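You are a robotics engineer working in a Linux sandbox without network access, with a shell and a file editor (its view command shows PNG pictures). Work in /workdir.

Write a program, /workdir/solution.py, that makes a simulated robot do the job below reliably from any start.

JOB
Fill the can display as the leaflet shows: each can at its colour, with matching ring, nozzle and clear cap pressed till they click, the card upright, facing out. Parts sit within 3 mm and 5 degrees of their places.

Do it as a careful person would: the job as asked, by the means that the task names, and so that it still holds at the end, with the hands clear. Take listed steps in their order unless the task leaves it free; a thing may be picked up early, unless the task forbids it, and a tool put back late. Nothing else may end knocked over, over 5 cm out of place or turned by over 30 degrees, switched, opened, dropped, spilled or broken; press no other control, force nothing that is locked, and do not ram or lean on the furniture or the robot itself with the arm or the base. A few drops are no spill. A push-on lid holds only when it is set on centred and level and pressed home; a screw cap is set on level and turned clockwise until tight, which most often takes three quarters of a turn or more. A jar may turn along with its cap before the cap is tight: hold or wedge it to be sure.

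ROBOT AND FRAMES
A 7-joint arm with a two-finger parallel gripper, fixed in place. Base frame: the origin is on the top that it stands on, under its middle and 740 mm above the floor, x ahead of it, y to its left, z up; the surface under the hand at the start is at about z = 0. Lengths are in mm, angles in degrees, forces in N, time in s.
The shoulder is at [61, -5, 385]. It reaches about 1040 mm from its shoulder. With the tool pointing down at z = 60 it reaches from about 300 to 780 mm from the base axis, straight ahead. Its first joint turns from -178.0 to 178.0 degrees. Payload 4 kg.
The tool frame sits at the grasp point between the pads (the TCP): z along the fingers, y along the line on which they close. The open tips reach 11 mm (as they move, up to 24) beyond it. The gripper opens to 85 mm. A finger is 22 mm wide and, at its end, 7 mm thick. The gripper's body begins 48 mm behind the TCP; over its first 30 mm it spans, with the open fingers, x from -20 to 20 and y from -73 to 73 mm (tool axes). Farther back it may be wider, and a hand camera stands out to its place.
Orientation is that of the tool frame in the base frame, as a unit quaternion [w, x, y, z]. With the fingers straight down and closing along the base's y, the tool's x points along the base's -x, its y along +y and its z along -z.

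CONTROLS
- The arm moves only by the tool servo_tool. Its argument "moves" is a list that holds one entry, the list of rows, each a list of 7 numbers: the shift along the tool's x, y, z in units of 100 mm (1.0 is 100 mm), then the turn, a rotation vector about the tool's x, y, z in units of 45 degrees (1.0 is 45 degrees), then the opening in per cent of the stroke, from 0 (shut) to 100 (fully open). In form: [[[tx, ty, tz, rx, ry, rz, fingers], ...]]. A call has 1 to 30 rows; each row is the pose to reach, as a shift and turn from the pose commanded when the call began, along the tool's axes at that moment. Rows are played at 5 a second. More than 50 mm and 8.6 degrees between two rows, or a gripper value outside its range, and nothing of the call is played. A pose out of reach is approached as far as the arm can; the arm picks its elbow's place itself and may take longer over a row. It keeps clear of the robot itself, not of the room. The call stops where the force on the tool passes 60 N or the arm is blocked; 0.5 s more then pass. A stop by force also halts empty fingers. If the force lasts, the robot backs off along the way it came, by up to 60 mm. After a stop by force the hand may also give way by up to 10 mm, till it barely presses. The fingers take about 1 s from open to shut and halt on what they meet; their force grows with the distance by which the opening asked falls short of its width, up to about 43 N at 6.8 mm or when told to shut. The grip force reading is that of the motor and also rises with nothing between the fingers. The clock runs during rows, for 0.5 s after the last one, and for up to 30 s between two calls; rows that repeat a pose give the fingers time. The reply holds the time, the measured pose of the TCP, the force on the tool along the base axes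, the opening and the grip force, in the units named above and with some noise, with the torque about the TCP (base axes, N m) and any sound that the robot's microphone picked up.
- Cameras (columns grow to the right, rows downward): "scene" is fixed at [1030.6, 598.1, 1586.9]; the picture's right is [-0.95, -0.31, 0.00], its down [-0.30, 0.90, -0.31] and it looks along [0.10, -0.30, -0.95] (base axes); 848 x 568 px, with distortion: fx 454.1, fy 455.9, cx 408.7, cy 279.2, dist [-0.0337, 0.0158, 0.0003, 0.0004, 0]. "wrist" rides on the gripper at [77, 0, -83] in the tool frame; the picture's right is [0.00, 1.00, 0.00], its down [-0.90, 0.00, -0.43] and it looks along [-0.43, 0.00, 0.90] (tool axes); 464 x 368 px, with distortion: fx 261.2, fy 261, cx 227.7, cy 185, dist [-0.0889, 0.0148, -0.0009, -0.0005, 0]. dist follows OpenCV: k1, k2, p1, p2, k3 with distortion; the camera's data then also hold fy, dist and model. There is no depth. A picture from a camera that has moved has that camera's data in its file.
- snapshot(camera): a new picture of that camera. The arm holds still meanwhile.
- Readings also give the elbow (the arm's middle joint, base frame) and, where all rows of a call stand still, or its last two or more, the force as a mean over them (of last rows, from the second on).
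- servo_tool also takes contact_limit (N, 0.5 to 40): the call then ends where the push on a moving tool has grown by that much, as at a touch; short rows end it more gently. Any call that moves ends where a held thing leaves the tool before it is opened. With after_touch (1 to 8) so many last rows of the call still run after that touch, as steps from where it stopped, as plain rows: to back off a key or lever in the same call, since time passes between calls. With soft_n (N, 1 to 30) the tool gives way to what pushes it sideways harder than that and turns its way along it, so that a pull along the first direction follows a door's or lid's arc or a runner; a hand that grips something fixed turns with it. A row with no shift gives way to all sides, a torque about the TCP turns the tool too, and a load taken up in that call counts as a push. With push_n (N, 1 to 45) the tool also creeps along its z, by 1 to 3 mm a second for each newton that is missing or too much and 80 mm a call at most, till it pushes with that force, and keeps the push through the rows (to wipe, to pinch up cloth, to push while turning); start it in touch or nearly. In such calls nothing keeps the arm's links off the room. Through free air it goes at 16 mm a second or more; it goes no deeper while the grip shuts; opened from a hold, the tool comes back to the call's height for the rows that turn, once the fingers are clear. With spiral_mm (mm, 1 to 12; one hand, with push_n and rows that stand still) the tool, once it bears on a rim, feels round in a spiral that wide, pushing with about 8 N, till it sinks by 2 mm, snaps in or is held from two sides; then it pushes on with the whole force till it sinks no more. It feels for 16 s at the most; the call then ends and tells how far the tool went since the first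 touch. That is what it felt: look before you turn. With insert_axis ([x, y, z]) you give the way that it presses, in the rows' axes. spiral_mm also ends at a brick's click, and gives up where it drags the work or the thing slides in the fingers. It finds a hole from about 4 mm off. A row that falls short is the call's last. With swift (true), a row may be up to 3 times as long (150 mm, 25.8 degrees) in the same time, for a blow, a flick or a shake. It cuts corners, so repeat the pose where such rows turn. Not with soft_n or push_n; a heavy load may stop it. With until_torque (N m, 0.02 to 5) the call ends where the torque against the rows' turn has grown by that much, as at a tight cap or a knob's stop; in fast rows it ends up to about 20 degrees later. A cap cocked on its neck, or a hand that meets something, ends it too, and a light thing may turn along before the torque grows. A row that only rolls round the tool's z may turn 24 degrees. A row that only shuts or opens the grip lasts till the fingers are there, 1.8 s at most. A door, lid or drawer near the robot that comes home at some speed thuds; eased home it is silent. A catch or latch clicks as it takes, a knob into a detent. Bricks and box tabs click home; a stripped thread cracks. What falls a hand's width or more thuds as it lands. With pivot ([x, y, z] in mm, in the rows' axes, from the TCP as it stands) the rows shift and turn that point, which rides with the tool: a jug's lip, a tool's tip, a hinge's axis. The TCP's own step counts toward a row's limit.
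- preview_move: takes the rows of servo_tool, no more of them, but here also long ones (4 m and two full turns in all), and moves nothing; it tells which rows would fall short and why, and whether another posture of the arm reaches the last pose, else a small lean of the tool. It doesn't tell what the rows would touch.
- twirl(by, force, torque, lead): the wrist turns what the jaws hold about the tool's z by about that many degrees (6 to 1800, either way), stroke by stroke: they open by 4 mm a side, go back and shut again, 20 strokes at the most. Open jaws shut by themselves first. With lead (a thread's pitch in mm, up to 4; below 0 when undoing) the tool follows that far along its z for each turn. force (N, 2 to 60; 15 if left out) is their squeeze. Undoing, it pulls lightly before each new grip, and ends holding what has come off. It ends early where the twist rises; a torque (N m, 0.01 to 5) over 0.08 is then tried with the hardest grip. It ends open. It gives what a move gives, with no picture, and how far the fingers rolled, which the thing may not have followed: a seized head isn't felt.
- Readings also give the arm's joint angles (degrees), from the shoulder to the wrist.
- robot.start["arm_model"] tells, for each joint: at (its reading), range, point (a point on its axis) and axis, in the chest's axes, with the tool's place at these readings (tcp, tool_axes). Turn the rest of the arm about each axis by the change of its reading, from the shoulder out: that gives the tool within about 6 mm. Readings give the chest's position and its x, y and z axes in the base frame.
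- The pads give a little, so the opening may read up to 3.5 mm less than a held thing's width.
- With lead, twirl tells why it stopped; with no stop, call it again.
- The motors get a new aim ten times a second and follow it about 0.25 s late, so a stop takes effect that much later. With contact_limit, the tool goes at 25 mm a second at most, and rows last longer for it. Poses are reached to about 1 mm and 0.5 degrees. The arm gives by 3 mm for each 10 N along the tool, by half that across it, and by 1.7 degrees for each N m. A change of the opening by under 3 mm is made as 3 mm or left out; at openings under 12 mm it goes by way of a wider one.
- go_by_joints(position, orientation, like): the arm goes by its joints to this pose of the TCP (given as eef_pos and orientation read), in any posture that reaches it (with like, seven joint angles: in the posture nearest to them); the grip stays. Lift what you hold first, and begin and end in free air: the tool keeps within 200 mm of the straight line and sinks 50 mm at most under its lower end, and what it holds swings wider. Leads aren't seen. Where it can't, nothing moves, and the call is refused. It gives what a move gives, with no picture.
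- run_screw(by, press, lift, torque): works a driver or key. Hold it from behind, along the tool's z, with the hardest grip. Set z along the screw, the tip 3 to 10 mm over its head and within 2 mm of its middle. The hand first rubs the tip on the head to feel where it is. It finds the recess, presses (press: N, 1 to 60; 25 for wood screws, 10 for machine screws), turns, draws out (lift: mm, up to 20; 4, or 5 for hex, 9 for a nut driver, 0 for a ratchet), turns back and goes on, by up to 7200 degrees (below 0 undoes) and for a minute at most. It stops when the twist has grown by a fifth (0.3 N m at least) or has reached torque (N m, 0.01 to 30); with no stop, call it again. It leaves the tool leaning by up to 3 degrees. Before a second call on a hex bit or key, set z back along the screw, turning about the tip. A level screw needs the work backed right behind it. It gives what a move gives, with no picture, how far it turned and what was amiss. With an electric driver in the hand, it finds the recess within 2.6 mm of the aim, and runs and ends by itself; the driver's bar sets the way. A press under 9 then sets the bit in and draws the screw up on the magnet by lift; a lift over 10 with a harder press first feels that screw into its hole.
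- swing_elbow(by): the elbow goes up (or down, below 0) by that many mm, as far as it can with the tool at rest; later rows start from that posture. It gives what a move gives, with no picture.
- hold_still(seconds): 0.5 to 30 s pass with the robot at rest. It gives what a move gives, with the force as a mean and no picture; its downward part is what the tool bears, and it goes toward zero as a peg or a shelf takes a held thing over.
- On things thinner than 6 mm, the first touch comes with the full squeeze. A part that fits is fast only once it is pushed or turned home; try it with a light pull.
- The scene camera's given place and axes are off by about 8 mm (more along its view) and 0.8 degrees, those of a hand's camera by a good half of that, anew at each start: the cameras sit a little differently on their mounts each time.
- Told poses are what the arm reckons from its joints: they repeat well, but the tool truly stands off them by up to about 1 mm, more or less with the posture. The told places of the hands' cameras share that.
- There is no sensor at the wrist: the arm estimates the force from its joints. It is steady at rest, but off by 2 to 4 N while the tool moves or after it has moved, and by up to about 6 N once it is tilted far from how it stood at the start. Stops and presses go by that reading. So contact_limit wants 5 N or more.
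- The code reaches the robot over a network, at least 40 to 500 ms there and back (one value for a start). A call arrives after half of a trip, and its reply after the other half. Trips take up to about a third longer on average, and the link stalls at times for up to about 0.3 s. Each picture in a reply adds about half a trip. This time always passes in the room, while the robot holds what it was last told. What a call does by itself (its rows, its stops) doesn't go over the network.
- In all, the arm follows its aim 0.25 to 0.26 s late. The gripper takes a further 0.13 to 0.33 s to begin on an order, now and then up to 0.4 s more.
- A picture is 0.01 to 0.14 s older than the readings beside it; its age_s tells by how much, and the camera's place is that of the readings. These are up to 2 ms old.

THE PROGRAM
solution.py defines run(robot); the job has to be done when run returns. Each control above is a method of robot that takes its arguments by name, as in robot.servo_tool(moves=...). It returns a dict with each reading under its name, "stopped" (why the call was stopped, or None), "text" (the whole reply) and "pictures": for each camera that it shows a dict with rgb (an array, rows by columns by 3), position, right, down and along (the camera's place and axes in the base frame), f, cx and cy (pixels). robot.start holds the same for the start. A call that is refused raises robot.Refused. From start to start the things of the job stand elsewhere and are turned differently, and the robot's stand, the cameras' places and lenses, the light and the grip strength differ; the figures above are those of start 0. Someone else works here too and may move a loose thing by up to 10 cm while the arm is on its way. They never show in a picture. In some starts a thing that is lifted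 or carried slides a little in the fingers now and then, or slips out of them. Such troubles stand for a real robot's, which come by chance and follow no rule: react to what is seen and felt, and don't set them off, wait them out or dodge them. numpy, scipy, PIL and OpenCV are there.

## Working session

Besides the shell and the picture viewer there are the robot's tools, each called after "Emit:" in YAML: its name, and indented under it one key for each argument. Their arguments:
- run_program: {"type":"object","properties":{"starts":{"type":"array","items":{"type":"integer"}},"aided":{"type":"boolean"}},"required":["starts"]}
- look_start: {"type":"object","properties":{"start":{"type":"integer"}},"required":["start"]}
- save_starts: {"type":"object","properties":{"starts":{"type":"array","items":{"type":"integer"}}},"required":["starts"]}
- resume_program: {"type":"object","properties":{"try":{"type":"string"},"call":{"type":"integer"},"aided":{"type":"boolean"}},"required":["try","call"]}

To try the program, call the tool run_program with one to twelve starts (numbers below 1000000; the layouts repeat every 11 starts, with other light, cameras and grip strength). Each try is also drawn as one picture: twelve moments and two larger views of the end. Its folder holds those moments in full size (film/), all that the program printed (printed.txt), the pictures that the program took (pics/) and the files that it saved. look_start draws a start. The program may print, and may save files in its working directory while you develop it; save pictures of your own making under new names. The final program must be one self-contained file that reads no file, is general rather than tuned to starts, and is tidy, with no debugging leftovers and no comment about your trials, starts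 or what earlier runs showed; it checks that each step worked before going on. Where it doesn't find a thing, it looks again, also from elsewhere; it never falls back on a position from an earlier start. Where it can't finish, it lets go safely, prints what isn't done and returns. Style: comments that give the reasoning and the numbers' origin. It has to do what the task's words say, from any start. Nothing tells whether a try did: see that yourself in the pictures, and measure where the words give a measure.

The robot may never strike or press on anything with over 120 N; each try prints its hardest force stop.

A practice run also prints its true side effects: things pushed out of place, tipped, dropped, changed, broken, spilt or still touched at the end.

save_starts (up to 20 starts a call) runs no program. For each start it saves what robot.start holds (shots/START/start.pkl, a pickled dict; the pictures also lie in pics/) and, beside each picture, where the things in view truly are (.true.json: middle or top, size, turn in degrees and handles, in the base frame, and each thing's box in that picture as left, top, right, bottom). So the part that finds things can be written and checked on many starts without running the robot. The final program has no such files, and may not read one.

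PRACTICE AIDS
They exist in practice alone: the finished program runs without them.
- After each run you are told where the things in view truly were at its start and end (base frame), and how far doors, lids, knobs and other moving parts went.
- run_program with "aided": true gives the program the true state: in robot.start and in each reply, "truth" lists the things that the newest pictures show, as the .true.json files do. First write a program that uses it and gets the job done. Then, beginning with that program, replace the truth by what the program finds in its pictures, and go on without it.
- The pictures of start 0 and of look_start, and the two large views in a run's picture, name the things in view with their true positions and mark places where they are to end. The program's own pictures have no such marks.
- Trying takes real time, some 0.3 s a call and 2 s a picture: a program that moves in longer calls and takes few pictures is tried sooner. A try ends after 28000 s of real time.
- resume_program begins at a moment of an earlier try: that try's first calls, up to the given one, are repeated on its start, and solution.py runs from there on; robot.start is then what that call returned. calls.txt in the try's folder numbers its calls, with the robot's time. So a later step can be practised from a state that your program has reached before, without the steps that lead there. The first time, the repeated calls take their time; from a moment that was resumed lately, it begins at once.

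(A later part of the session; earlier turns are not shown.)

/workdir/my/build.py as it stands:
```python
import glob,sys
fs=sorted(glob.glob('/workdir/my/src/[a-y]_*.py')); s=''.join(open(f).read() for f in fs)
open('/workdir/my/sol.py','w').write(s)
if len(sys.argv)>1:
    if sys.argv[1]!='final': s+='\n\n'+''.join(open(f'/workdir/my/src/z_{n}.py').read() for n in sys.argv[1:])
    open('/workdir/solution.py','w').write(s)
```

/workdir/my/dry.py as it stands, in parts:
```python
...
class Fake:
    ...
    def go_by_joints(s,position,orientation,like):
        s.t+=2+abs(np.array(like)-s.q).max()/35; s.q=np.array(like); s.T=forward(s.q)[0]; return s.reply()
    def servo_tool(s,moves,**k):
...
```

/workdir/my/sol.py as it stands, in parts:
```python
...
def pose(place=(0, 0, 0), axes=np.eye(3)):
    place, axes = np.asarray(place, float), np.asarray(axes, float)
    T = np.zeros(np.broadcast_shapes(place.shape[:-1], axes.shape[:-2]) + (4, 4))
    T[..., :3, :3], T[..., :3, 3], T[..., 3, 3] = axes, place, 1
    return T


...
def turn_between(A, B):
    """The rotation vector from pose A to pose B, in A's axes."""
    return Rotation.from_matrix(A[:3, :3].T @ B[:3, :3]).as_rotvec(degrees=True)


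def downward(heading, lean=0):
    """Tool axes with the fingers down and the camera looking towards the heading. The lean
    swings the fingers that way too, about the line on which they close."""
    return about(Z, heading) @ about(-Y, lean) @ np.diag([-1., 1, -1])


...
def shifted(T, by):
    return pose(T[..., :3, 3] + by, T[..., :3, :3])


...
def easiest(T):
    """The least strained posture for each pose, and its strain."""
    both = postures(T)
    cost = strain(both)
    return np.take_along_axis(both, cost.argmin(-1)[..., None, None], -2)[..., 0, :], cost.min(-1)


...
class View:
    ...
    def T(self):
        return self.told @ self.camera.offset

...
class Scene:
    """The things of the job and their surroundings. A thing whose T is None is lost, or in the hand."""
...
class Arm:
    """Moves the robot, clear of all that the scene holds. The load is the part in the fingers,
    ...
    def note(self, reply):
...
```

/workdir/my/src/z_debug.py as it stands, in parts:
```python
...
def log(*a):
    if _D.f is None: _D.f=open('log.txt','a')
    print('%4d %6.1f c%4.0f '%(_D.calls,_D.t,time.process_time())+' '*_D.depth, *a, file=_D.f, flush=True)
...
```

```bash
cd /workdir; grep -v "^ *[0-9]* *[0-9.]* c *[0-9]* *\. \| pic " runs/012_start0/log.txt | cut -c1-230 | head -120
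```

```text
   0    0.0 c   0  > survey
   2    2.8 c   0   > sweep
  31   60.5 c   8   offset [ 5.2 -2.2  5.7] [-0.1 -0.1 -0.1] holder [505.3 115.2  15. ] t0 y-30 ERR [0.3 1.2 0. ] tilt 0/0 dyaw-0.3
  40   80.6 c  10      cand red can [ 406. -226.   71.] t1 s1461 p0.67 v3.9
  40   80.6 c  11      cand red can [-45. 763.  64.] t17 s166 p0.44 v1.3
  40   80.6 c  12   find ['red can [ 406.3 -226.    70.5] t0 y3 ERR [ 0.3  1.  -0.5] tilt 0/0']
  40   80.6 c  13      cand yellow can [ 510. -185.   70.] t0 s2094 p0.76 v4.0
  40   80.6 c  14   find ['yellow can [ 509.6 -184.5   70.5] t0 y1 ERR [-0.4  1.5 -0.5] tilt 0/0']
  40   80.6 c  15      cand green can [ 413. -132.   71.] t2 s1536 p0.80 v3.3
  40   80.6 c  15   find ['green can [ 413.5 -132.    70.5] t0 y2 ERR [-0.5  1.  -0.5] tilt 0/0']
  40   80.6 c  17      cand blue can [ 551. -111.   71.] t1 s2024 p0.79 v3.5
  40   80.6 c  18   find ['blue can [ 551.1 -110.3   70.5] t0 y2 ERR [ 0.1  1.7 -0.5] tilt 0/0']
  40   80.6 c  18      cand card [ 603. -177.   41.] t0 s2262 p1.00 v3.5
  40   80.6 c  19      cand card [ 603. -177.   41.] t0 s2263 p1.00 v3.5
  40   80.6 c  19      cand card [ 603. -177.   41.] t0 s2087 p0.98 v3.7
  40   80.6 c  19      cand card [ 603. -177.   40.] t0 s2309 p0.99 v4.0
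  40   80.6 c  19      cand card [ 603. -177.   40.] t0 s2309 p0.99 v4.0
  40   80.6 c  19   find ['card [ 603.4 -176.9   40.5] t0 y83 ERR [ 0.4  1.1 -0.5] tilt 0/0 dyaw-0.3']
  40   80.6 c  20      cand red ring [538. 317.  15.] t2 s1628 p1.00 v4.0
  40   80.6 c  20   find ['red ring [537.5 316.9  14. ] t0 y3 ERR [-0.5  0.9  0. ] tilt 0/0']
  40   80.6 c  21      cand yellow ring [366. 294.   7.] t3 s1469 p0.99 v4.0
  40   80.6 c  21   find ['yellow ring [365.2 294.2   6. ] t0 y1 ERR [-0.8  1.2 -0. ] tilt 0/0']
  40   80.6 c  22      cand green ring [653. 433.  11.] t14 s709 p1.00 v4.0
  40   80.6 c  22   find ['green ring [652.7 433.3  11.4] t14 y-1 ERR [-0.3  1.3  0.4] tilt 14/15']
  40   80.6 c  23      cand blue ring [464. 328.  15.] t1 s1520 p1.00 v4.0
  40   80.6 c  23   find ['blue ring [463.4 327.9  14. ] t0 y-1 ERR [-0.6  0.9 -0. ] tilt 0/0']
  40   80.6 c  23      cand nozzle [605. 413.  17.] t1 s961 p1.00 v4.0
  40   80.6 c  24      cand nozzle [374. 412.  17.] t5 s820 p0.94 v4.0
  40   80.6 c  24      cand nozzle [499. 415.  17.] t2 s826 p0.95 v3.8
  40   80.6 c  24      cand nozzle [528. 412.  18.] t3 s874 p0.99 v4.0
  40   80.6 c  25      cand nozzle [232. 364.   8.] t2 s103 p0.31 v4.0
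  40   80.6 c  25      cand nozzle [386. 582.  32.] t10 s112 p0.47 v3.7
  40   80.6 c  25      cand nozzle [631. 544.   4.] t110 s125 p0.35 v4.0
  40   80.6 c  26      cand nozzle [613. 503.  16.] t77 s233 p0.43 v4.0
  40   80.6 c  27      cand nozzle [540. 446.  16.] t94 s257 p0.39 v4.0
  40   80.6 c  28      cand nozzle [537. 445.  14.] t76 s278 p0.50 v4.0
  40   80.6 c  28   find ['nozzle [527.9 412.7  16. ] t0 y2 ERR [-0.1  0.7  0. ] tilt 0/0', 'nozzle [499.2 415.8  16. ] t0 y0 ERR [-0.8  0.8 -0. ] tilt 0/0', 'nozzle [373.3 412.9  16. ] t0 y-1 ERR [-126.7   -2.1    0. ] tilt 0/0',
  40   80.6 c  29      cand cap [533. 460.  29.] t4 s1046 p0.97 v4.0
  40   80.6 c  29      cand cap [383. 567.  19.] t5 s413 p0.84 v3.8
  40   80.6 c  29      cand cap [244. 375.  19.] t2 s468 p0.82 v3.8
  40   80.6 c  29      cand cap [618. 517.  29.] t6 s748 p0.89 v4.0
  40   80.6 c  30      cand cap [654. 380.  22.] t123 s412 p0.39 v4.0
  40   80.6 c  31      cand cap [409. 289.   7.] t24 s373 p0.31 v3.9
  40   80.6 c  31      cand cap [ 665. -137.   24.] t91 s360 p0.36 v3.6
  40   80.6 c  32   find ['cap [618.2 517.5  27.5] t0 y1 ERR [-0.8  1.5 -0.5] tilt 0/0', 'cap [245.  374.5  19.5] t0 y1 ERR [-139.  -190.5   -0.5] tilt 0/0', 'cap [383.  567.1  19.5] t0 y1 ERR [-1.   2.1 -0.5] tilt 0/0', 'cap [533
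  44  112.4 c  34      cand red can [ 406. -227.   71.] t2 s1442 p0.66 v3.9
  44  112.4 c  34      cand red can [-53. 763.  64.] t28 s183 p0.53 v1.2
  44  112.4 c  35   find ['red can [ 406.3 -226.    70.5] t0 y1 ERR [ 0.3  1.  -0.5] tilt 0/0']
  44  112.4 c  37      cand yellow can [ 510. -185.   71.] t1 s2111 p0.76 v4.0
  44  112.4 c  38   find ['yellow can [ 509.6 -184.5   70.5] t0 y-2 ERR [-0.4  1.5 -0.5] tilt 0/0']
  44  112.4 c  39      cand green can [ 413. -132.   71.] t2 s1538 p0.80 v3.3
  44  112.4 c  40      cand green can [634. 456.  70.] t28 s783 p0.32 v3.4
  44  112.4 c  40   find ['green can [ 413.6 -132.    70.5] t0 y-2 ERR [-0.4  1.  -0.5] tilt 0/0']
  44  112.4 c  41      cand blue can [ 551. -111.   71.] t1 s2024 p0.79 v3.5
  44  112.4 c  42   find ['blue can [ 551.1 -110.3   70.5] t0 y0 ERR [ 0.1  1.7 -0.5] tilt 0/0']
  44  112.4 c  43      cand card [ 603. -177.   41.] t0 s2264 p1.00 v3.5
  44  112.4 c  43      cand card [ 603. -177.   41.] t0 s2264 p1.00 v3.5
  44  112.4 c  43      cand card [ 603. -177.   41.] t0 s2087 p0.98 v3.7
  44  112.4 c  43      cand card [ 603. -177.   40.] t0 s2309 p0.99 v4.0
  44  112.4 c  44   find ['card [ 603.4 -176.9   40.5] t0 y83 ERR [ 0.4  1.1 -0.5] tilt 0/0 dyaw-0.3']
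  44  112.4 c  45      cand red ring [537. 317.  14.] t1 s1892 p1.00 v4.0
  44  112.4 c  45   find ['red ring [537.5 316.9  14. ] t0 y-5 ERR [-0.5  0.9 -0. ] tilt 0/0']
  44  112.4 c  46      cand yellow ring [365. 294.   7.] t3 s1500 p0.99 v4.0
  44  112.4 c  46   find ['yellow ring [365.2 294.2   6. ] t0 y-1 ERR [-0.8  1.2  0. ] tilt 0/0']
  44  112.4 c  47      cand green ring [652. 433.  11.] t13 s862 p0.99 v4.0
  44  112.4 c  47   find ['green ring [652.3 433.1  11.4] t13 y-2 ERR [-0.7  1.1  0.4] tilt 13/15']
  44  112.4 c  48      cand blue ring [464. 328.  14.] t1 s1540 p1.00 v4.0
  44  112.4 c  48   find ['blue ring [463.4 327.8  14. ] t0 y2 ERR [-0.6  0.8 -0. ] tilt 0/0']
  44  112.4 c  49      cand nozzle [605. 412.  17.] t1 s1061 p0.96 v4.0
  44  112.4 c  50      cand nozzle [374. 412.  17.] t2 s934 p0.92 v4.0
  44  112.4 c  50      cand nozzle [499. 415.  17.] t5 s989 p0.93 v3.6
  44  112.4 c  50      cand nozzle [528. 413.  16.] t1 s1097 p0.85 v4.0
  44  112.4 c  51      cand nozzle [233. 363.   9.] t3 s123 p0.30 v4.0
  44  112.4 c  51      cand nozzle [385. 551.   6.] t4 s170 p0.42 v4.0
  44  112.4 c  52      cand nozzle [539. 476.  34.] t3 s275 p0.38 v4.0
  44  112.4 c  52      cand nozzle [361. 268.   4.] t8 s267 p0.31 v4.0
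  44  112.4 c  53      cand nozzle [616. 502.  12.] t66 s279 p0.51 v4.0
  44  112.4 c  54      cand nozzle [-99. 682.   7.] t82 s86 p0.39 v2.0
  44  112.4 c  54   find ['nozzle [499.2 415.7  16. ] t0 y-1 ERR [-0.8  0.7 -0. ] tilt 0/0', 'nozzle [527.8 412.6  16. ] t0 y1 ERR [-0.2  0.6 -0. ] tilt 0/0', 'nozzle [373.6 412.5  16. ] t0 y-0 ERR [-126.4   -2.5    0. ] tilt 0/0'
  44  112.4 c  55      cand cap [534. 461.  28.] t4 s1303 p0.89 v3.9
  44  112.4 c  55      cand cap [245. 374.  20.] t2 s534 p0.74 v3.8
  44  112.4 c  55      cand cap [383. 567.  19.] t5 s413 p0.84 v3.8
  44  112.4 c  56      cand cap [618. 517.  27.] t4 s886 p0.86 v4.0
  44  112.4 c  56      cand cap [658. 387.  18.] t117 s480 p0.48 v4.0
  44  112.4 c  57      cand cap [ 665. -137.   24.] t91 s360 p0.36 v3.6
  44  112.4 c  58   find ['cap [618.3 517.4  27.5] t0 y1 ERR [-0.7  1.4 -0.5] tilt 0/0', 'cap [245.2 374.4  19.5] t0 y1 ERR [-138.8 -190.6   -0.5] tilt 0/0', 'cap [383.  567.2  19.5] t0 y-1 ERR [-1.   2.2 -0.5] tilt 0/0', 'cap [53
  44  112.4 c  58  #### PART green can green
  44  112.4 c  58  > pick green can
  45  140.2 c  58   > inspect green can
  50  148.8 c  59   = green can [ 413.7 -132.2   70.5] t0 y-4 ERR [-0.3  0.8 -0.5] tilt 0/0 pres [0.86, 0.81]
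  50  148.8 c  59   take [ 413.7 -132.2   99. ] lean0 head-205 q [-20.  29.   0. 118.  -0.  33.  -5.]
  53  153.4 c  59   place green can [ 413.6 -132.2   70.5] t0 y-4 ERR [-0.4  0.8 -0.5] tilt 0/0 pres 0.83 1.00
  56  160.2 c  59   place green can [ 414.3 -132.8   70.5] t0 y-4 ERR [ 0.3  0.2 -0.5] tilt 0/0 pres 0.81 0.75
  60  167.0 c  59   took [ 0.5  0.  91.2] pitch -179.9
  61  169.2 c  59  > deliver green can
  63  172.4 c  60   grip [-1.4 -0.  91.6] pitch 179.7 green can [544.9 112.3 137.5] t0 y-165 ERR [-0.1  1.3 -0.5] tilt 0/0
  63  172.4 c  60   display True holder [505.6 115.1  15. ] t0 y-30 ERR [0.6 1.1 0. ] tilt 0/0 dyaw-0.3 pres 1.00 0.42 []
  63  172.4 c  60   > insert green can
  65  174.4 c  60    grip [-1.1 -0.  89. ] pitch 178.9 green can [545.5 113.7 100.6] t1 y-165 ERR [0.5 1.7 1.6] tilt 1/0
  65  174.4 c  60    display True holder [505.4 115.1  15. ] t0 y-30 ERR [0.4 1.1 0. ] tilt 0/0 dyaw-0.3 pres 1.00 0.43 []
  69  182.1 c  60    > leave green can
  72  185.4 c  60     display True holder [505.5 115.1  15. ] t0 y-30 ERR [0.5 1.1 0. ] tilt 0/0 dyaw-0.3 pres 1.00 0.63 ['green can [545.7 112.5  70.5] t0 y-30 ERR [ 0.7  1.5 -0.5] tilt 0/0']
  72  185.4 c  60  #### PART red can red
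  72  185.4 c  60  > pick red can
  73  187.6 c  60   > inspect red can
  78  195.2 c  60   = red can [ 406.7 -226.2   70.5] t0 y5 ERR [ 0.7  0.8 -0.5] tilt 0/0 pres [0.82, 0.87]
  78  195.2 c  61   take [ 406.7 -226.2   99. ] lean0 head-210 q [-33.  33.   0. 111.   0.  37.   3.]
  81  202.2 c  61   place red can [ 406.6 -226.    70.5] t0 y5 ERR [ 0.6  1.  -0.5] tilt 0/0 pres 0.89 1.00
  84  209.2 c  61   place red can [ 407.  -226.4   70.5] t0 y5 ERR [ 1.   0.6 -0.5] tilt 0/0 pres 0.72 0.91
  88  215.8 c  61   took [-0.3  0.  91.6] pitch -179.9
  89  218.0 c  61  > deliver red can
  91  221.6 c  61   grip [-0.8 -0.  91.7] pitch 179.5 red can [421.3 185.4 137. ] t1 y-151 ERR [ 0.3  0.4 -0. ] tilt 1/0
  91  221.6 c  61   display True holder [505.2 115.2  15. ] t0 y-30 ERR [ 0.2  1.2 -0. ] tilt 0/0 dyaw-0.4 pres 1.00 0.47 []
  91  221.6 c  61   > insert red can
  93  223.5 c  61    grip [ 3.6 -0.  95.9] pitch -176.5 red can [420.6 185.1  93.7] t4 y-150 ERR [-0.4  1.1 -4.3] tilt 4/1
  93  223.5 c  61    display True holder [505.1 115.2  15. ] t0 y-30 ERR [ 0.1  1.2 -0. ] tilt 0/0 dyaw-0.4 pres 1.00 0.46 []
 100  232.3 c  61    grip [-2.2 -0.  94.9] pitch 179.8 red can [418.9 183.7  98.2] t4 y-150 ERR [-2.1 -0.3 -3.8] tilt 4/4
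 100  232.3 c  61    display True holder [505.  115.4  15. ] t0 y-30 ERR [-0.   1.4 -0. ] tilt 0/0 dyaw-0.2 pres 1.00 0.46 []
 104  239.8 c  61    > leave red can
 107  243.3 c  61     display True holder [505.3 115.5  15. ] t0 y-31 ERR [ 0.3  1.5 -0. ] tilt 0/0 dyaw-0.7 pres 1.00 0.47 ['red can [422.  186.3  70.5] t0 y-31 ERR [-0.   1.3 -0.5] tilt 0/0']
```

```bash
cd /workdir; cat > my/lg.sh <<'EOF'
#!/bin/bash
# lg.sh RUN FROM TO [all]  : compact log
f=$(ls -d /workdir/runs/$1* | head -1)/log.txt
awk -v a=$2 -v b=$3 '$1>=a && $1<=b' $f | sed -E 's/^ *([0-9]+) +([0-9]+)\.[0-9] c *[0-9]+ +/\1 /; s/  +/ /g; s/\[ /[/g; s/ \]/]/g' | { if [ "$4" = all ]; then grep -v " cand \| pic "; else grep -v "^[0-9]* \. \| pic \| cand "; fi; } | cut -c1-${W:-200}
EOF
chmod +x my/lg.sh; my/lg.sh 012 108 182; my/lg.sh 012 183 215 all
```

```text
108 > inspect yellow can
113 = yellow can [509.7 -184.7 70.5] t0 y-2 ERR [-0.3 1.3 -0.5] tilt 0/0 pres [0.82, 0.83]
113 take [509.7 -184.7 99.] lean0 head-181 q [-22. 39. 0. 96. 0. 45. 21.]
116 place yellow can [509.7 -184.8 70.5] t0 y-2 ERR [-0.3 1.2 -0.5] tilt 0/0 pres 0.87 1.00
119 place yellow can [510.1 -185.2 70.5] t0 y-1 ERR [0.1 0.8 -0.5] tilt 0/0 pres 0.70 1.00
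123 took [-0.2 0. 90.9] pitch 179.8
124 > deliver yellow can
127 grip [-1.1 -0. 91.8] pitch 179.2 yellow can [483.1 149.8 136.6] t1 y-166 ERR [-0.9 0.8 -1.4] tilt 1/0
127 display True holder [505.5 114.9 15.] t0 y-30 ERR [0.5 0.9 -0.] tilt 0/0 dyaw-0.4 pres 1.00 0.40 []
127 > insert yellow can
129 grip [-1.9 -0. 92.7] pitch 179.1 yellow can [483.3 147.5 97.3] t0 y-166 ERR [-0.7 0.5 -1.7] tilt 0/1
129 display True holder [505.6 114.8 15.] t0 y-30 ERR [0.6 0.8 -0.] tilt 0/0 dyaw-0.4 pres 1.00 0.34 []
133 > leave yellow can
136 display True holder [505.4 115.1 15.] t0 y-30 ERR [0.4 1.1 -0.] tilt 0/0 dyaw-0.5 pres 1.00 0.44 ['yellow can [484.1 149.2 70.5] t0 y-30 ERR [0.1 1.2 -0.5] tilt 0/0']
136 #### PART blue can blue
136 > pick blue can
137 > inspect blue can
142 = blue can [551.4 -110.6 70.5] t0 y-2 ERR [0.4 1.4 -0.5] tilt 0/0 pres [0.67, 0.77]
142 take [551.4 -110.6 99.] lean0 head-193 q [-13. 41. 0. 93. 0. 47. -0.]
145 place blue can [551.6 -110.9 70.5] t0 y-2 ERR [0.6 1.1 -0.5] tilt 0/0 pres 0.54 1.00
148 place blue can [551.9 -110.9 70.5] t0 y-2 ERR [0.9 1.1 -0.5] tilt 0/0 pres 0.60 1.00
152 took [0.2 0. 91.4] pitch -180.0
153 > deliver blue can
155 grip [0.1 0. 90.1] pitch 179.2 blue can [608.2 76.4 138.2] t1 y-166 ERR [0.2 1.4 1.2] tilt 1/0
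155 display True holder [505.8 115.1 15.] t0 y-30 ERR [0.8 1.1 -0.] tilt 0/0 dyaw-0.5 pres 1.00 0.13 []
155 > insert blue can
157 grip [0.2 -0. 90.] pitch 179.2 blue can [607.8 75.5 98.6] t0 y-166 ERR [0.8 1.5 1.6] tilt 0/1
157 display True holder [505.7 115. 15.] t0 y-30 ERR [0.7 1. -0.] tilt 0/0 dyaw-0.4 pres 1.00 0.14 []
161 > leave blue can
164 display True holder [506. 115. 15.] t0 y-30 ERR [1. 1. -0.] tilt 0/0 dyaw-0.4 pres 1.00 0.19 ['blue can [608.3 75.9 70.5] t0 y-30 ERR [0.3 0.9 -0.5] tilt 0/0']
164 #### PART yellow ring yellow
164 > pick yellow ring
165 > inspect yellow ring
170 = yellow ring [365.8 293.7 6.] t0 y-0 ERR [-0.2 0.7 0.] tilt 0/0 pres [0.93, 0.84]
170 take [365.8 293.7 24.8] lean0 head-97 q [44. 46. 0. 111. 0. 22. 39.]
174 place yellow ring [365.8 294.1 6.] t0 y-0 ERR [-0.2 1.1 0.] tilt 0/0 pres 1.00 1.00
177 place yellow ring [365.6 294. 6.] t0 y-0 ERR [-0.4 1. 0.] tilt 0/0 pres 0.92 1.00
181 took [-0.5 -0. 25.6] pitch -179.8
182 > deliver yellow ring
183 . go_by [485.4 148.8 254.1] F [0.8 -1.1 -0.8] op 38.8 g 43.0 q [19 29 0 99 0 53 -4] 
184 . go_by [485.5 149.2 203.9] F [0.2 -1.1 1.7] op 38.8 g 42.7 q [19 33 0 102 0 45 -4] 
185 grip [-0.7 -0. 23.9] pitch 176.0 yellow ring [484.7 149. 185.8] t4 y-165 ERR [0.7 1. 1.8] tilt 4/0
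185 display True holder [505.6 114.8 15.] t0 y-30 ERR [0.6 0.8 -0.] tilt 0/0 dyaw-0.5 pres 1.00 0.29 ['yellow can [484.2 149.1 70.5] t0 y-30 ERR [0.2 1.1 -0.5] tilt 0/0']
185 > insert yellow ring
186 . servo 4 [482.9 149.1 162.6] F [1.2 -1.3 1.9] op 38.8 g 42.4 q 
187 grip [-2.9 -0. 27.3] pitch 151.7 yellow ring [484.3 149.7 140.7] t24 y-165 ERR [0.3 0.7 -2.3] tilt 24/4
187 display True holder [505.5 114.9 15.] t0 y-30 ERR [0.5 0.9 0.] tilt 0/0 dyaw-0.4 pres 1.00 0.29 ['yellow can [484.2 149.1 70.5] t0 y-30 ERR [0.2 1.1 -0.5] tilt 0/0']
188 . servo 6 [474.1 146. 163.9] F [1.6 -0.8 0.1] op 38.8 g 42.3 q 
189 . servo 3 [473.9 146.1 163.8] F [1.3 -1.3 -0.3] op 38.8 g 42.9 q 
190 . servo 3 [474.4 146.9 164.3] F [0.8 -1.5 -0.2] op 38.8 g 43.0 q 
191 . servo 11 T [475.1 147.2 155.6] F [0.5 -1.6 -0.4] op 38.8 g 42.6 q stopped in row 5: the force on the tool changed by as much as was asked; the commanded pose now lies on the row's line, as far a
192 . servo 2 [474.3 147.1 164.7] F [-0.1 -2.2 -2.3] op 38.8 g 42.6 q 
193 . servo 3 [474.6 145.9 163.4] F [-0.3 -1.3 -1.3] op 38.8 g 42.6 q 
194 grip [-3.1 -0. 27.2] pitch 150.8 yellow ring [484.5 148.9 144.1] t1 y-165 ERR [1.5 0.9 -0.9] tilt 1/27
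194 display True holder [505.8 115. 15.] t0 y-30 ERR [0.8 1. 0.] tilt 0/0 dyaw-0.4 pres 1.00 0.54 ['yellow can [484.9 148.7 70.5] t0 y-30 ERR [0.9 0.7 -0.5] tilt 0/0']
195 . servo 3 [474.1 146.3 164.3] F [0.7 -1.3 -1.7] op 38.8 g 42.4 q 
196 . servo 3 [475.8 145.9 163.3] F [0.1 -0.6 -1.2] op 38.8 g 42.6 q 
197 . servo 3 [474.2 146.4 163.1] F [0.3 -1.3 -1.2] op 38.8 g 42.4 q 
198 . servo 10 T [474.9 146.7 155.6] F [-0.2 -1.5 1.6] op 38.8 g 42.5 q stopped in row 4: the force on the tool changed by as much as was asked; the commanded pose now lies on the row's line, as far a
199 . servo 2 [473.8 146.4 163.2] F [0.4 -0.9 -1.3] op 38.8 g 42.7 q 
200 . servo 3 [475.2 145.5 164.7] F [-0.5 -1.4 -0.9] op 38.8 g 42.9 q 
201 grip [-3. -0. 27.1] pitch 150.7 yellow ring [485.6 148.5 145.4] t0 y-165 ERR [1.6 1.5 -1.6] tilt 0/28
201 display True holder [505.9 114.9 15.] t0 y-30 ERR [0.9 0.9 0.] tilt 0/0 dyaw-0.3 pres 1.00 0.58 ['yellow can [485.1 148.8 70.5] t0 y-30 ERR [1.1 0.8 -0.5] tilt 0/0']
202 . servo 3 [476.3 144.9 163.4] F [-0.1 -1.5 0.6] op 38.8 g 42.7 q 
203 . servo 3 [476.1 145.9 163.2] F [-0. -2.2 0.4] op 38.8 g 42.4 q 
204 . servo 3 [476.3 144.8 163.3] F [-0.1 -1.6 0.2] op 38.8 g 43.0 q 
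205 . servo 10 T [475.9 144.9 155.6] F [-0.2 -0.9 0.7] op 38.8 g 42.7 q stopped in row 4: the force on the tool changed by as much as was asked; the commanded pose now lies on the row's line, as far a
206 . servo 2 [476.3 145. 163.7] F [0.3 -0.6 -1.2] op 38.8 g 43.0 q 
207 . servo 3 [474.1 146.5 163.3] F [1. -1.3 -0.4] op 38.8 g 42.7 q 
208 grip [-2.7 -0. 26.6] pitch 151.0 yellow ring [484.6 149.5 145.1] t1 y-165 ERR [1.6 1.5 -0.9] tilt 1/25
208 display True holder [505.7 114.9 15.] t0 y-30 ERR [0.7 0.9 0.] tilt 0/0 dyaw-0.3 pres 1.00 0.58 ['yellow can [485. 148.6 70.5] t0 y-30 ERR [1. 0.6 -0.5] tilt 0/0']
209 . servo 3 [473.4 146. 163.7] F [1.3 -1.1 -0.5] op 38.8 g 42.9 q 
210 . servo 3 [473.5 147.1 162.6] F [1.3 -1.3 0.2] op 38.8 g 42.8 q 
211 . servo 3 [473.8 147.3 163.7] F [1.1 -1.4 -0.3] op 38.8 g 43.1 q 
212 . servo 11 T [473.3 146.3 144.4] F [-0.2 -1.3 0.4] op 38.8 g 43.1 q stopped in row 7: the force on the tool changed by as much as was asked; the commanded pose now lies on the row's line, as far a
213 . servo 2 [473.4 146.3 163.1] F [0.3 -0.3 -1.9] op 38.8 g 43.1 q 
214 . servo 3 [474.6 145.7 162.9] F [-0.2 -0.1 -1.5] op 38.8 g 42.5 q 
215 grip [-2.2 -0. 25.9] pitch 149.9 yellow ring [485.2 148.7 145.2] t1 y-165 ERR [2.2 1.7 0.2] tilt 1/24
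215 display True holder [505.8 115.1 15.] t0 y-30 ERR [0.8 1.1 0.] tilt 0/0 dyaw-0.4 pres 1.00 0.58 ['yellow can [485. 149.1 70.5] t0 y-30 ERR [1. 1.1 -0.5] tilt 0/0']
```

```bash
cd /workdir; cat my/base.py; grep -h "^move" runs/010_start11/log.txt | head -50 | cut -c1-120; python my/ov.py 012 63,91,93,100,185,187,194,208 4
```

```text
import numpy as np, time
from scipy.spatial.transform import Rotation as Rot
np.set_printoptions(suppress=True,precision=2,linewidth=160)
def unit(v): v=np.array(v,float); return v/np.linalg.norm(v)
def quatR(q): return Rot.from_quat([q[1],q[2],q[3],q[0]]).as_matrix()
def Rquat(R): q=Rot.from_matrix(R).as_quat(); return [float(q[3]),float(q[0]),float(q[1]),float(q[2])]
def rv(v): return Rot.from_rotvec(v).as_matrix()
def down(yaw,tilt=0):
    """fingers down; camera looks towards heading yaw; tilt leans the fingers towards that heading"""
    R0=np.diag([-1.,1,-1])
    return rv([0,0,np.radians(yaw)])@rv([0,-np.radians(tilt),0])@R0
class Arm:
    def __init__(s,robot):
        s.r=robot; s.take(robot.start); s.grip=100
    def take(s,r):
        s.last=r; s.p=np.array(r['eef_pos'],float); s.R=quatR(r['orientation']); return r
    def rows(s,p,R,grip=None,step=45,turn=8):
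        if grip is not None: s.grip=grip
        d=s.R.T@(np.array(p,float)-s.p); w=Rot.from_matrix(s.R.T@R).as_rotvec()
        n=int(max(1,np.ceil(np.linalg.norm(d)/step),np.ceil(np.degrees(np.linalg.norm(w))/turn)))
        return [[*(d*k/n/100),*(np.degrees(w)*k/n/45),s.grip] for k in range(1,n+1)]
    def move(s,p,R=None,grip=None,step=45,**kw):
        R=s.R if R is None else R
        rows=s.rows(p,R,grip,step)
        while len(rows)>30:
            s.take(s.r.servo_tool(moves=[[list(map(float,x)) for x in rows[:25]]],**kw)); rows=s.rows(p,R,grip,step)
        r=s.take(s.r.servo_tool(moves=[[list(map(float,x)) for x in rows]],**kw))
        print('move',np.array(p),'err',s.p-p,'%.2f'%np.degrees(Rot.from_matrix(s.R.T@R).magnitude()),'F',r['force'],r['stopped'],'t',r['time'])
        return r
    def campose(s,target,dist,yaw,pitch):
        """camera looks at target from dist; pitch: optical axis from straight down towards heading yaw"""
        R=down(yaw,pitch-25.5); a=R@unit([-.43,0,.903])
        return np.array(target)-dist*a-R@np.array([77,0,-83.]),R
    def snap(s,cam='wrist'):
        return s.r.snapshot(camera=cam)
    def goto(s,p,R,flip=None):
        qs=ik(p,R); q0=np.array(s.last['joint angles'])
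        if not qs: print('NO IK',p); return None
        q=min(qs,key=lambda q:np.abs(q-q0).max()) if flip is None else qs[flip]
        try: r=s.take(s.r.go_by_joints(position=[float(x) for x in p],orientation=Rquat(R),like=[float(x) for x in q]))
        except s.r.Refused as e: print('refused',e,q); return None
        print('goto',np.array(p),'err',s.p-p,'%.2f'%np.degrees(Rot.from_matrix(s.R.T@R).magnitude()),'F',r['force'],r['stopped'],'t',r['time'],q,r['joint angles'])
        return r
LIM=np.array([175,126,175,145,175,117,175.])
def ik(p,R):
    W=np.array(p)-309.5*R[:,2]-[60,0,384.8]; r=np.hypot(W[0],W[1]); d=np.linalg.norm(W)
    c=(d*d-420.8**2-314.4**2)/(2*420.8*314.4)
    if c>.999 or c<np.cos(np.radians(145)): return []
    q4=np.arccos(c); q1=np.arctan2(W[1],W[0]); q2=np.arctan2(r,W[2])-np.arctan2(314.4*np.sin(q4),420.8+314.4*c)
    M=(rv([0,0,q1])@rv([0,q2+q4,0])).T@R@rv([0,0,np.pi])
    a,b,g=np.arctan2(M[1,2],M[0,2]),np.arccos(M[2,2]),np.arctan2(M[2,1],-M[2,0])
    out=[]
    for w in ((a,b,g),(a+np.pi,-b,g+np.pi)):
        q=(np.degrees([q1,q2,0,q4,-w[0],w[1],-w[2]])+180)%360-180
        if (np.abs(q)<LIM).all(): out.append(q)
    return out
def brief(r):
    return ' | '.join(l for l in r['text'].split('\n') if not l.startswith(('chest','elbow','joint','orient')))
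def _hold(s,grip,n=3,**kw):
    s.grip=grip
    r=s.take(s.r.servo_tool(moves=[[[0,0,0,0,0,0,grip]]*n],**kw)); print('   hold',kw,brief(r)); return r
Arm.hold=_hold
def _touch(s,dz,lim=8,**kw):
    rows=s.rows(s.p+[0,0,-dz],s.R,step=5)
    r=s.take(s.r.servo_tool(moves=[[list(map(float,x)) for x in rows]],contact_limit=lim,**kw)); print('   touch',brief(r)); return r
Arm.touch=_touch
def _fine(s,p,R=None,grip=None):
    R=s.R if R is None else R
    if grip is not None: s.grip=grip
    for i in range(3):
        rows=s.rows(p,R,step=30); rows+=[rows[-1]]*2
        r=s.take(s.r.servo_tool(moves=[[list(map(float,x)) for x in rows]]))
        e=s.p-p; print('  fine',np.array(p),e,'%.2f'%np.degrees(Rot.from_matrix(s.R.T@R).magnitude()),r['stopped'],r.get('heard'))
        if np.linalg.norm(e)<.4: break
Arm.fine=_fine
def _steps(s,n,dz,fmax):
    for i in range(n):
        r=s.take(s.r.servo_tool(moves=[[[0,0,dz/100,0,0,0,s.grip]]*3])); print('    step',s.p,r['mean force'],r['moment'],r['opening'],r.get('heard'),r['stopped'])
        if r['mean force'][2]>fmax: break
Arm.steps=_steps
move [257.1 334.3 363.9] err [-0.1 -0.3  0.2] 0.00 F [0.5, -0.5, -0.7] None t 1.3
move [ 551 -112  220] err [-0.2  0.  -0.3] 0.23 F [0.8, 0.6, -0.2] None t 24.5
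move [607.53  75.59 220.  ] err [ 0.17  0.21 -2.  ] 0.47 F [0.7, -0.3, -2.0] None t 26.1
move [607.53  75.59 220.  ] err [-0.53  0.01  0.9 ] 0.43 F [1.7, -0.5, -0.2] None t 87.1
move [464 327  80] err [-0.9 -0.2 -1. ] 0.35 F [-0.9, -0.8, 1.1] None t 90.4
move [464 327 220] err [ 0.1 -0.7  0.8] 0.14 F [0.3, 0.4, 1.4] None t 97.9
move [607.53  75.59 220.  ] err [-0.93 -0.19  0.8 ] 0.14 F [-0.6, 1.3, 0.4] None t 191.0
move [605 412  80] err [ 0.8  0.3 -0.2] 0.18 F [-1.7, -0.1, -0.9] None t 194.9
move [605 412 220] err [-0.4 -0.2  0.6] 0.18 F [0.8, -0.9, -1.3] None t 199.2
move [607.53  75.59 220.  ] err [-0.03  0.11  0.4 ] 0.47 F [0.6, -0.9, -0.7] None t 284.4
move [534 460  80] err [0.8 0.5 2.2] 0.50 F [0.3, 0.1, 0.7] None t 288.2
move [534 460 220] err [-0.5 -1.2 -0.5] 0.22 F [0.7, -1.4, -1.4] None t 295.4
move [607.53  75.59 220.  ] err [ 0.07 -0.49 -0.1 ] 0.26 F [0.3, -0.2, -0.1] None t 344.7Traceback (most recent call last):
  File "/workdir/my/ov.py", line 21, in <module>
    st=S[n]; sc=restore(st); v=getview(d,n,sc,st)
                               ~~~~~~~^^^^^^^^^^^
  File "/workdir/my/ov.py", line 10, in getview
    v=mkview(sc.camera,f'{d}/pics/{n:03d}_wrist.png',st['opening']); v.n=n
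  File "/workdir/my/off.py", line 10, in mkview
    v=View(cam,load(f),op); v.name=f; return v
               ~~~~^^^
  File "/workdir/my/util.py", line 20, in load
    c=json.load(open(p.replace('.png','.json'))); c['rgb']=cv2.imread(p)[:,:,::-1].copy(); return c
                ~~~~^^^^^^^^^^^^^^^^^^^^^^^^^^^
FileNotFoundError: [Errno 2] No such file or directory: '/workdir/runs/012_start0/pics/091_wrist.json'
```

View /workdir/my/a.png

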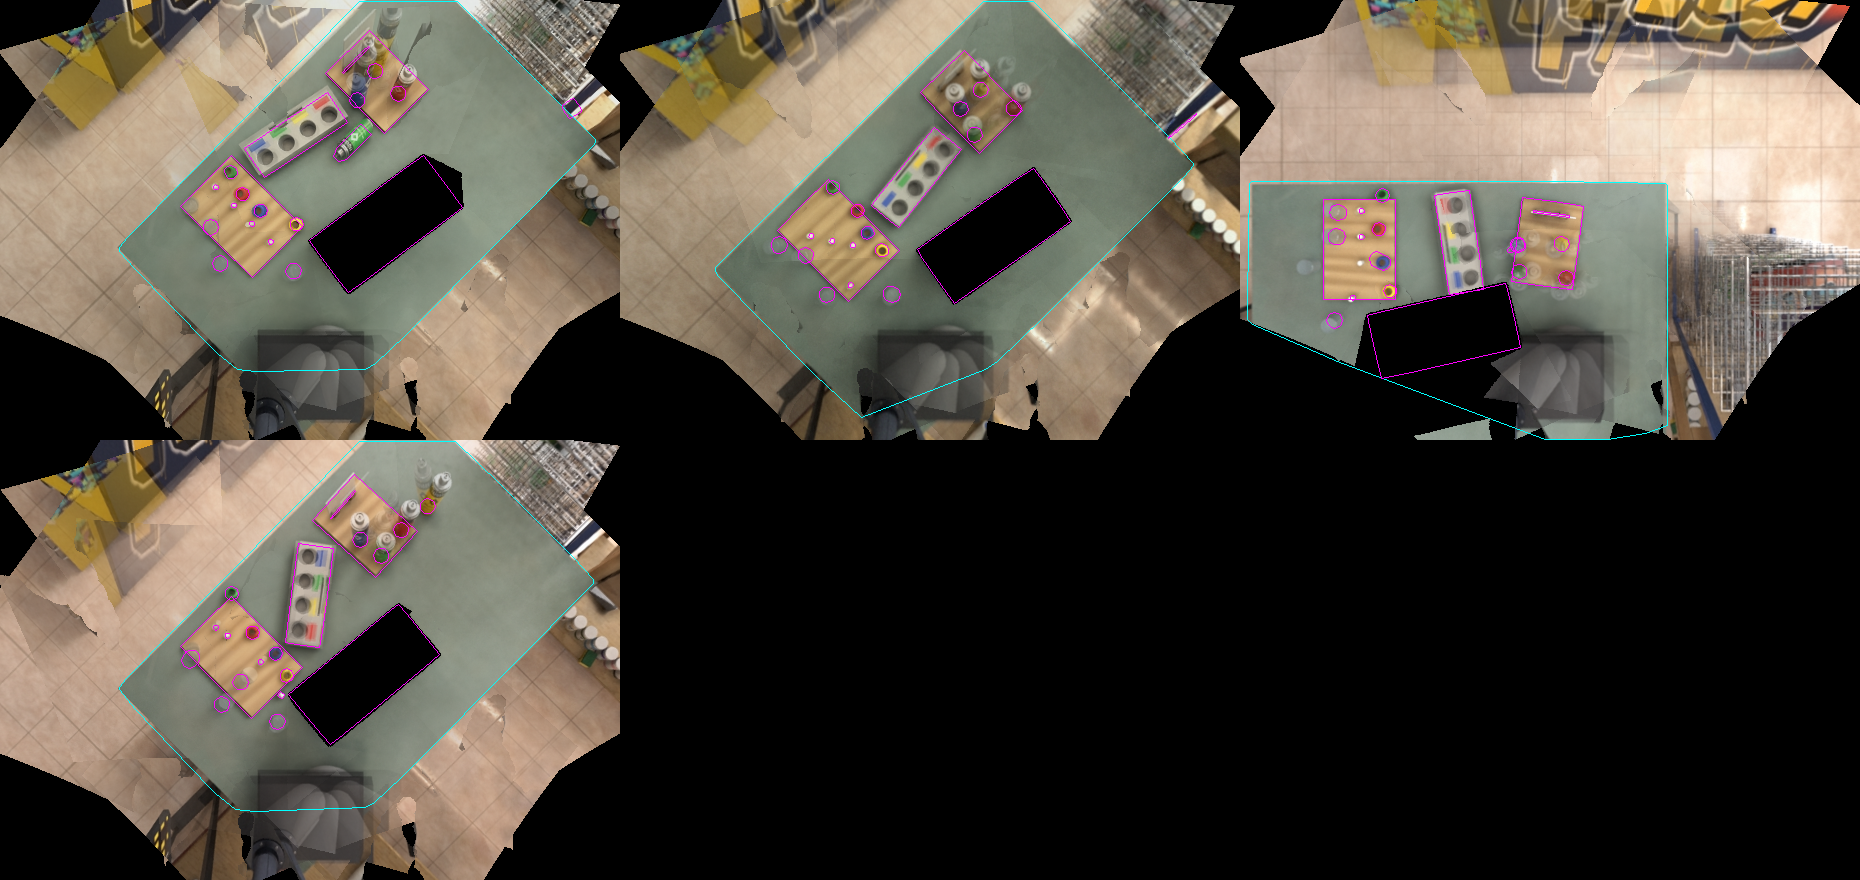

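```bash
cd /workdir; ls runs/012_start0/pics | grep wrist.png | tr '\n' ' '; ls runs/012_start0; du -sh runs/012_start0; df -h /workdir | tail -1; grep -h "fine" runs/010_start11/log.txt | head -60 | cut -c1-120
```

```text
000_wrist.png 005_wrist.png 007_wrist.png 010_wrist.png 012_wrist.png 015_wrist.png 017_wrist.png 020_wrist.png 022_wrist.png 025_wrist.png 027_wrist.png 030_wrist.png 032_wrist.png 036_wrist.png 038_wrist.png 041_wrist.png 043_wrist.png 047_wrist.png 050_wrist.png 053_wrist.png 055_wrist.png 060_wrist.png 063_wrist.png 066_wrist.png 070_wrist.png 078_wrist.png 080_wrist.png 088_wrist.png 093_wrist.png 095_wrist.png 099_wrist.png 102_wrist.png 110_wrist.png 112_wrist.png 120_wrist.png 128_wrist.png 132_wrist.png 135_wrist.png 138_wrist.png 141_wrist.png 150_wrist.png 153_wrist.png 160_wrist.png 165_wrist.png 167_wrist.png 170_wrist.png 174_wrist.png 181_wrist.png 183_wrist.png 191_wrist.png 195_wrist.png 197_wrist.png 202_wrist.png 205_wrist.png 214_wrist.png 216_wrist.png 223_wrist.png 231_wrist.png 238_wrist.png 245_wrist.png 253_wrist.png 260_wrist.png 265_wrist.png 273_wrist.png 278_wrist.png 285_wrist.png 293_wrist.png 300_wrist.png 307_wrist.png calls.txt
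ck_107.pkl
ck_136.pkl
ck_164.pkl
ck_44.pkl
ck_72.pkl
film
film.png
log.txt
pics
printed.txt
solution.py
states.pkl
27M	runs/012_start0
/dev/vda        252G  1.8G   80G   3% /
  fine [ 551 -112   98] [-0.2  0.8 -0.1] 0.41 None None
  fine [ 551 -112   98] [ 0.8 -0.3 -0.1] 0.26 None None
  fine [ 551 -112   98] [-0.6  0.3  0.6] 0.26 None None
  fine [607.53  75.59 130.  ] [-0.13  0.11  0.4 ] 0.32 None None
  fine [607.53  75.59 130.  ] [ 0.47 -0.29  0.1 ] 0.41 None None
  fine [607.53  75.59 130.  ] [-0.13  0.21  0.5 ] 0.32 None None
  fine [607.53  75.59 126.  ] [-0.53  0.31 -0.3 ] 0.32 None None
  fine [607.53  75.59 126.  ] [ 0.67 -0.49  0.1 ] 0.41 None None
  fine [607.53  75.59 126.  ] [-0.23  0.61 -0.3 ] 0.41 None None
  fine [609.03  75.59 126.  ] [-0.03  0.01  0.  ] 0.32 None None
  fine [606.03  75.59 126.  ] [-0.63 -0.09 -0.4 ] 0.26 None None
  fine [606.03  75.59 126.  ] [0.97 0.01 0.2 ] 0.49 None None
  fine [606.03  75.59 126.  ] [-0.23  0.11  0.8 ] 0.32 None None
  fine [610.03  75.59 126.  ] [ 0.07 -0.19  0.4 ] 0.32 None None
  fine [610.03  75.59 126.  ] [-0.63  0.31 -0.6 ] 0.49 None None
  fine [610.03  75.59 126.  ] [ 0.27  0.31 -0.1 ] 0.32 None None
  fine [605.03  75.59 126.  ] [-0.13  0.21  0.4 ] 0.36 None None
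  fine [605.03  75.59 126.  ] [-0.13  0.21 -0.3 ] 0.41 None None
  fine [611.03  75.59 126.  ] [-0.53 -0.09 -0.4 ] 0.26 None None
  fine [611.03  75.59 126.  ] [-0.33  0.01  0.2 ] 0.36 None None
  fine [604.03  75.59 126.  ] [0.27 0.01 0.2 ] 0.26 None None
  fine [607.53  75.59 126.  ] [ 0.17  0.11 -0.4 ] 0.28 None None
  fine [607.53  75.59 126.  ] [0.27 0.31 0.6 ] 0.38 None None
  fine [607.53  75.59 126.  ] [ 0.07 -0.79  0.1 ] 0.60 None None
  fine [607.53  75.59 160.  ] [0.67 0.41 0.3 ] 0.20 None None
  fine [607.53  75.59 160.  ] [-0.53  0.41 -1.2 ] 0.20 None None
  fine [607.53  75.59 160.  ] [-0.03 -0.49  0.4 ] 0.36 None None
  fine [464 327  32] [-0.3  0.3  1.1] 0.41 None None
  fine [464 327  32] [ 0.9  0.3 -0.1] 0.14 None None
  fine [464 327  32] [-0.3  0.3  0.1] 0.14 None None
  fine [607.53  75.59 170.  ] [-0.03  0.71  0.6 ] 0.08 None None
  fine [607.53  75.59 170.  ] [-0.13 -0.49  0.4 ] 0.14 None None
  fine [607.53  75.59 170.  ] [ 0.37  0.71 -0.6 ] 0.39 None None
  fine [607.53  75.59 160.  ] [-0.33 -0.69  0.6 ] 0.08 None None
  fine [607.53  75.59 160.  ] [ 0.77  0.31 -0.4 ] 0.08 None None
  fine [607.53  75.59 160.  ] [-0.13  0.51 -0.4 ] 0.08 None None
  fine [608.53  75.59 160.  ] [-0.03  0.01  0.1 ] 0.27 None None
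  fine [606.53  75.59 160.  ] [-0.23  0.21  0.  ] 0.18 None None
  fine [607.53  77.09 160.  ] [-0.33 -0.19 -0.5 ] 0.52 None None
  fine [607.53  77.09 160.  ] [ 0.67 -0.39  0.5 ] 0.27 None None
  fine [607.53  77.09 160.  ] [-0.33  0.61 -0.5 ] 0.27 None None
  fine [607.53  74.09 160.  ] [-0.23  0.21 -0.3 ] 0.18 None None
  fine [607.53  74.09 160.  ] [-0.23  0.21 -0.3 ] 0.18 None None
  fine [607.53  74.09 160.  ] [0.67 0.31 0.8 ] 0.60 None None
  fine [609.53  75.59 160.  ] [-0.53 -0.59 -0.4 ] 0.18 None None
  fine [609.53  75.59 160.  ] [0.57 0.41 0.9 ] 0.18 None None
  fine [609.53  75.59 160.  ] [-0.33 -0.39 -0.4 ] 0.52 None None
  fine [605.53  75.59 160.  ] [0.27 0.51 0.7 ] 0.32 None None
  fine [605.53  75.59 160.  ] [-0.63 -0.49 -0.7 ] 0.46 None None
  fine [605.53  75.59 160.  ] [-0.03  0.61  0.4 ] 0.38 None None
  fine [610.53  75.59 160.  ] [-0.23  0.01 -0.6 ] 0.51 None None
  fine [610.53  75.59 160.  ] [0.77 0.11 0.3 ] 0.41 None None
  fine [610.53  75.59 160.  ] [-0.33 -0.09  0.3 ] 0.36 None None
  fine [604.53  75.59 160.  ] [ 0.27 -0.19 -0.3 ] 0.32 None None
  fine [604.53  75.59 160.  ] [0.07 0.01 0.5 ] 0.30 None None
  fine [604.53  75.59 160.  ] [ 0.17 -0.09 -0.3 ] 0.38 None None
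  fine [611.53  75.59 160.  ] [ 0.17  0.01 -0.4 ] 0.41 None None
  fine [611.53  75.59 160.  ] [-0.13 -0.19  0.7 ] 0.38 None None
  fine [611.53  75.59 160.  ] [-0.13 -0.39 -0.5 ] 0.38 None None
  fine [603.53  75.59 160.  ] [ 0.47 -0.39  0.4 ] 0.41 None None
```

```bash
cd /workdir; sed -n '1,12p;60,70p' runs/012_start0/calls.txt | tr '\n' ';'; wc -l runs/012_start0/calls.txt; cat > my/src/z_exp1.py <<'EOF'
def run(robot):
    import builtins
    f=open('log.txt','w'); P=lambda *a: builtins.print(*a,file=f,flush=True)
    np.set_printoptions(suppress=True,precision=2,linewidth=200)
    arm=Arm(robot,Scene()); arm.unknown_below=0
    for place,head,lean in (([600,100,300],195,0),([450,300,250],240,0),([780,-50,300],170,20)):
        C=pose(place,downward(head,-lean)); q=easiest(C)[0]
        *xyz,w=Rotation.from_matrix(C[:3,:3]).as_quat().tolist()
        arm.note(robot.go_by_joints(position=place,orientation=[w,*xyz],like=q.tolist()))
        def rep(tag): P(tag,arm.T[:3,3]-C[:3,3],C[:3,:3]@turn_between(C,arm.T),arm.opening)
        rep('go')
        def mv(d,n=1,rest=2,op=100,**k):
            nonlocal C
            l=C[:3,:3].T@np.array(d,float)/100
            rows=[[*(l*min(i,n)/n),0,0,0,op] for i in range(1,n+rest+1)]
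            arm.note(robot.servo_tool(moves=[np.array(rows).tolist()],**k)); C=shifted(C,np.array(d,float))
        for i in range(3): mv([0,0,0]); rep('zero')
        arm.note(robot.hold_still(seconds=2)); rep('hold')
        for i in range(4):
            mv([0,0,-16],4,contact_limit=7); rep('down')
            mv([0,0,16]); rep('  up')
        for d in ([1,0,0],[1,0,0],[-1,0,0],[0,1,0],[0,1,0],[0,-2,0]):
            mv(d); rep(str(d))
        mv([0,0,-16],8,6,contact_limit=7); rep('slow')
        mv([0,0,16],1,10); rep('long rest')
    for op in (80,60,50,40,30,20,14,10,5,0): mv([0,0,0],op=op); P(op,arm.opening)
EOF
python my/build.py exp1
```

```text
1 1.0 s servo_tool;2 2.8 s servo_tool;3 10.9 s go_by_joints;4 11.1 s snapshot;5 13.7 s go_by_joints;6 13.9 s snapshot;7 16.6 s go_by_joints;8 16.8 s snapshot;9 20.5 s go_by_joints;10 20.8 s snapshot;11 23.2 s go_by_joints;12 23.4 s snapshot;60 167.0 s servo_tool;61 169.2 s servo_tool;62 172.4 s go_by_joints;63 172.6 s snapshot;64 174.4 s servo_tool;65 174.6 s snapshot;66 176.9 s servo_tool;67 178.2 s servo_tool;68 179.6 s servo_tool;69 182.1 s servo_tool;70 183.6 s servo_tool;280 runs/012_start0/calls.txt
```

Emit:
run_program:
  starts: [0]
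  aided: true

```text
start 0: the program ran to its end; ended at 134 s after 73 calls; force stops 0; side effects: none; picture: runs/013_start0/film.png
truly, at the start (base frame, mm): can display holder middle [505.0, 114.0, 15.0], turned -30.0 degrees; red pocket can middle [406.0, -227.0, 71.0], turned 144.0 degrees; yellow pocket can middle [510.0, -186.0, 71.0], turned -177.0 degrees; green pocket can middle [414.0, -133.0, 71.0], turned -153.0 degrees; blue pocket can middle [551.0, -112.0, 71.0], turned -168.0 degrees; display card middle [603.0, -178.0, 41.0], turned 83.0 degrees; red colour ring middle [538.0, 316.0, 14.0], turned 101.0 degrees; spray nozzle middle [605.0, 412.0, 16.0], turned 90.0 degrees; clear overcap middle [619.0, 516.0, 28.0], turned 80.0 degrees; yellow colour ring middle [366.0, 293.0, 6.0], turned 81.0 degrees; spray nozzle middle [528.0, 412.0, 16.0], turned 90.0 degrees; clear overcap middle [534.0, 460.0, 28.0], turned 177.0 degrees; green colour ring middle [653.0, 432.0, 11.0], turned -86.0 degrees; spray nozzle middle [500.0, 415.0, 16.0], turned 170.0 degrees; clear overcap middle [384.0, 565.0, 20.0], turned 106.0 degrees; blue colour ring middle [464.0, 327.0, 14.0], turned 139.0 degrees
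truly, at the end (base frame, mm): can display holder middle [505.0, 114.0, 15.0], turned -30.0 degrees; red pocket can middle [406.0, -227.0, 71.0], turned 144.0 degrees; yellow pocket can middle [510.0, -186.0, 71.0], turned -177.0 degrees; green pocket can middle [414.0, -133.0, 71.0], turned -153.0 degrees; blue pocket can middle [551.0, -112.0, 71.0], turned -168.0 degrees; display card middle [603.0, -178.0, 41.0], turned 83.0 degrees; red colour ring middle [538.0, 316.0, 14.0], turned 101.0 degrees; spray nozzle middle [605.0, 412.0, 16.0], turned 90.0 degrees; clear overcap middle [619.0, 516.0, 28.0], turned 80.0 degrees; yellow colour ring middle [366.0, 293.0, 6.0], turned 81.0 degrees; spray nozzle middle [528.0, 412.0, 16.0], turned 90.0 degrees; clear overcap middle [534.0, 460.0, 28.0], turned 177.0 degrees; green colour ring middle [653.0, 432.0, 11.0], turned -86.0 degrees; spray nozzle middle [500.0, 415.0, 16.0], turned 170.0 degrees; clear overcap middle [384.0, 565.0, 20.0], turned 106.0 degrees; blue colour ring middle [464.0, 327.0, 14.0], turned 139.0 degrees
```

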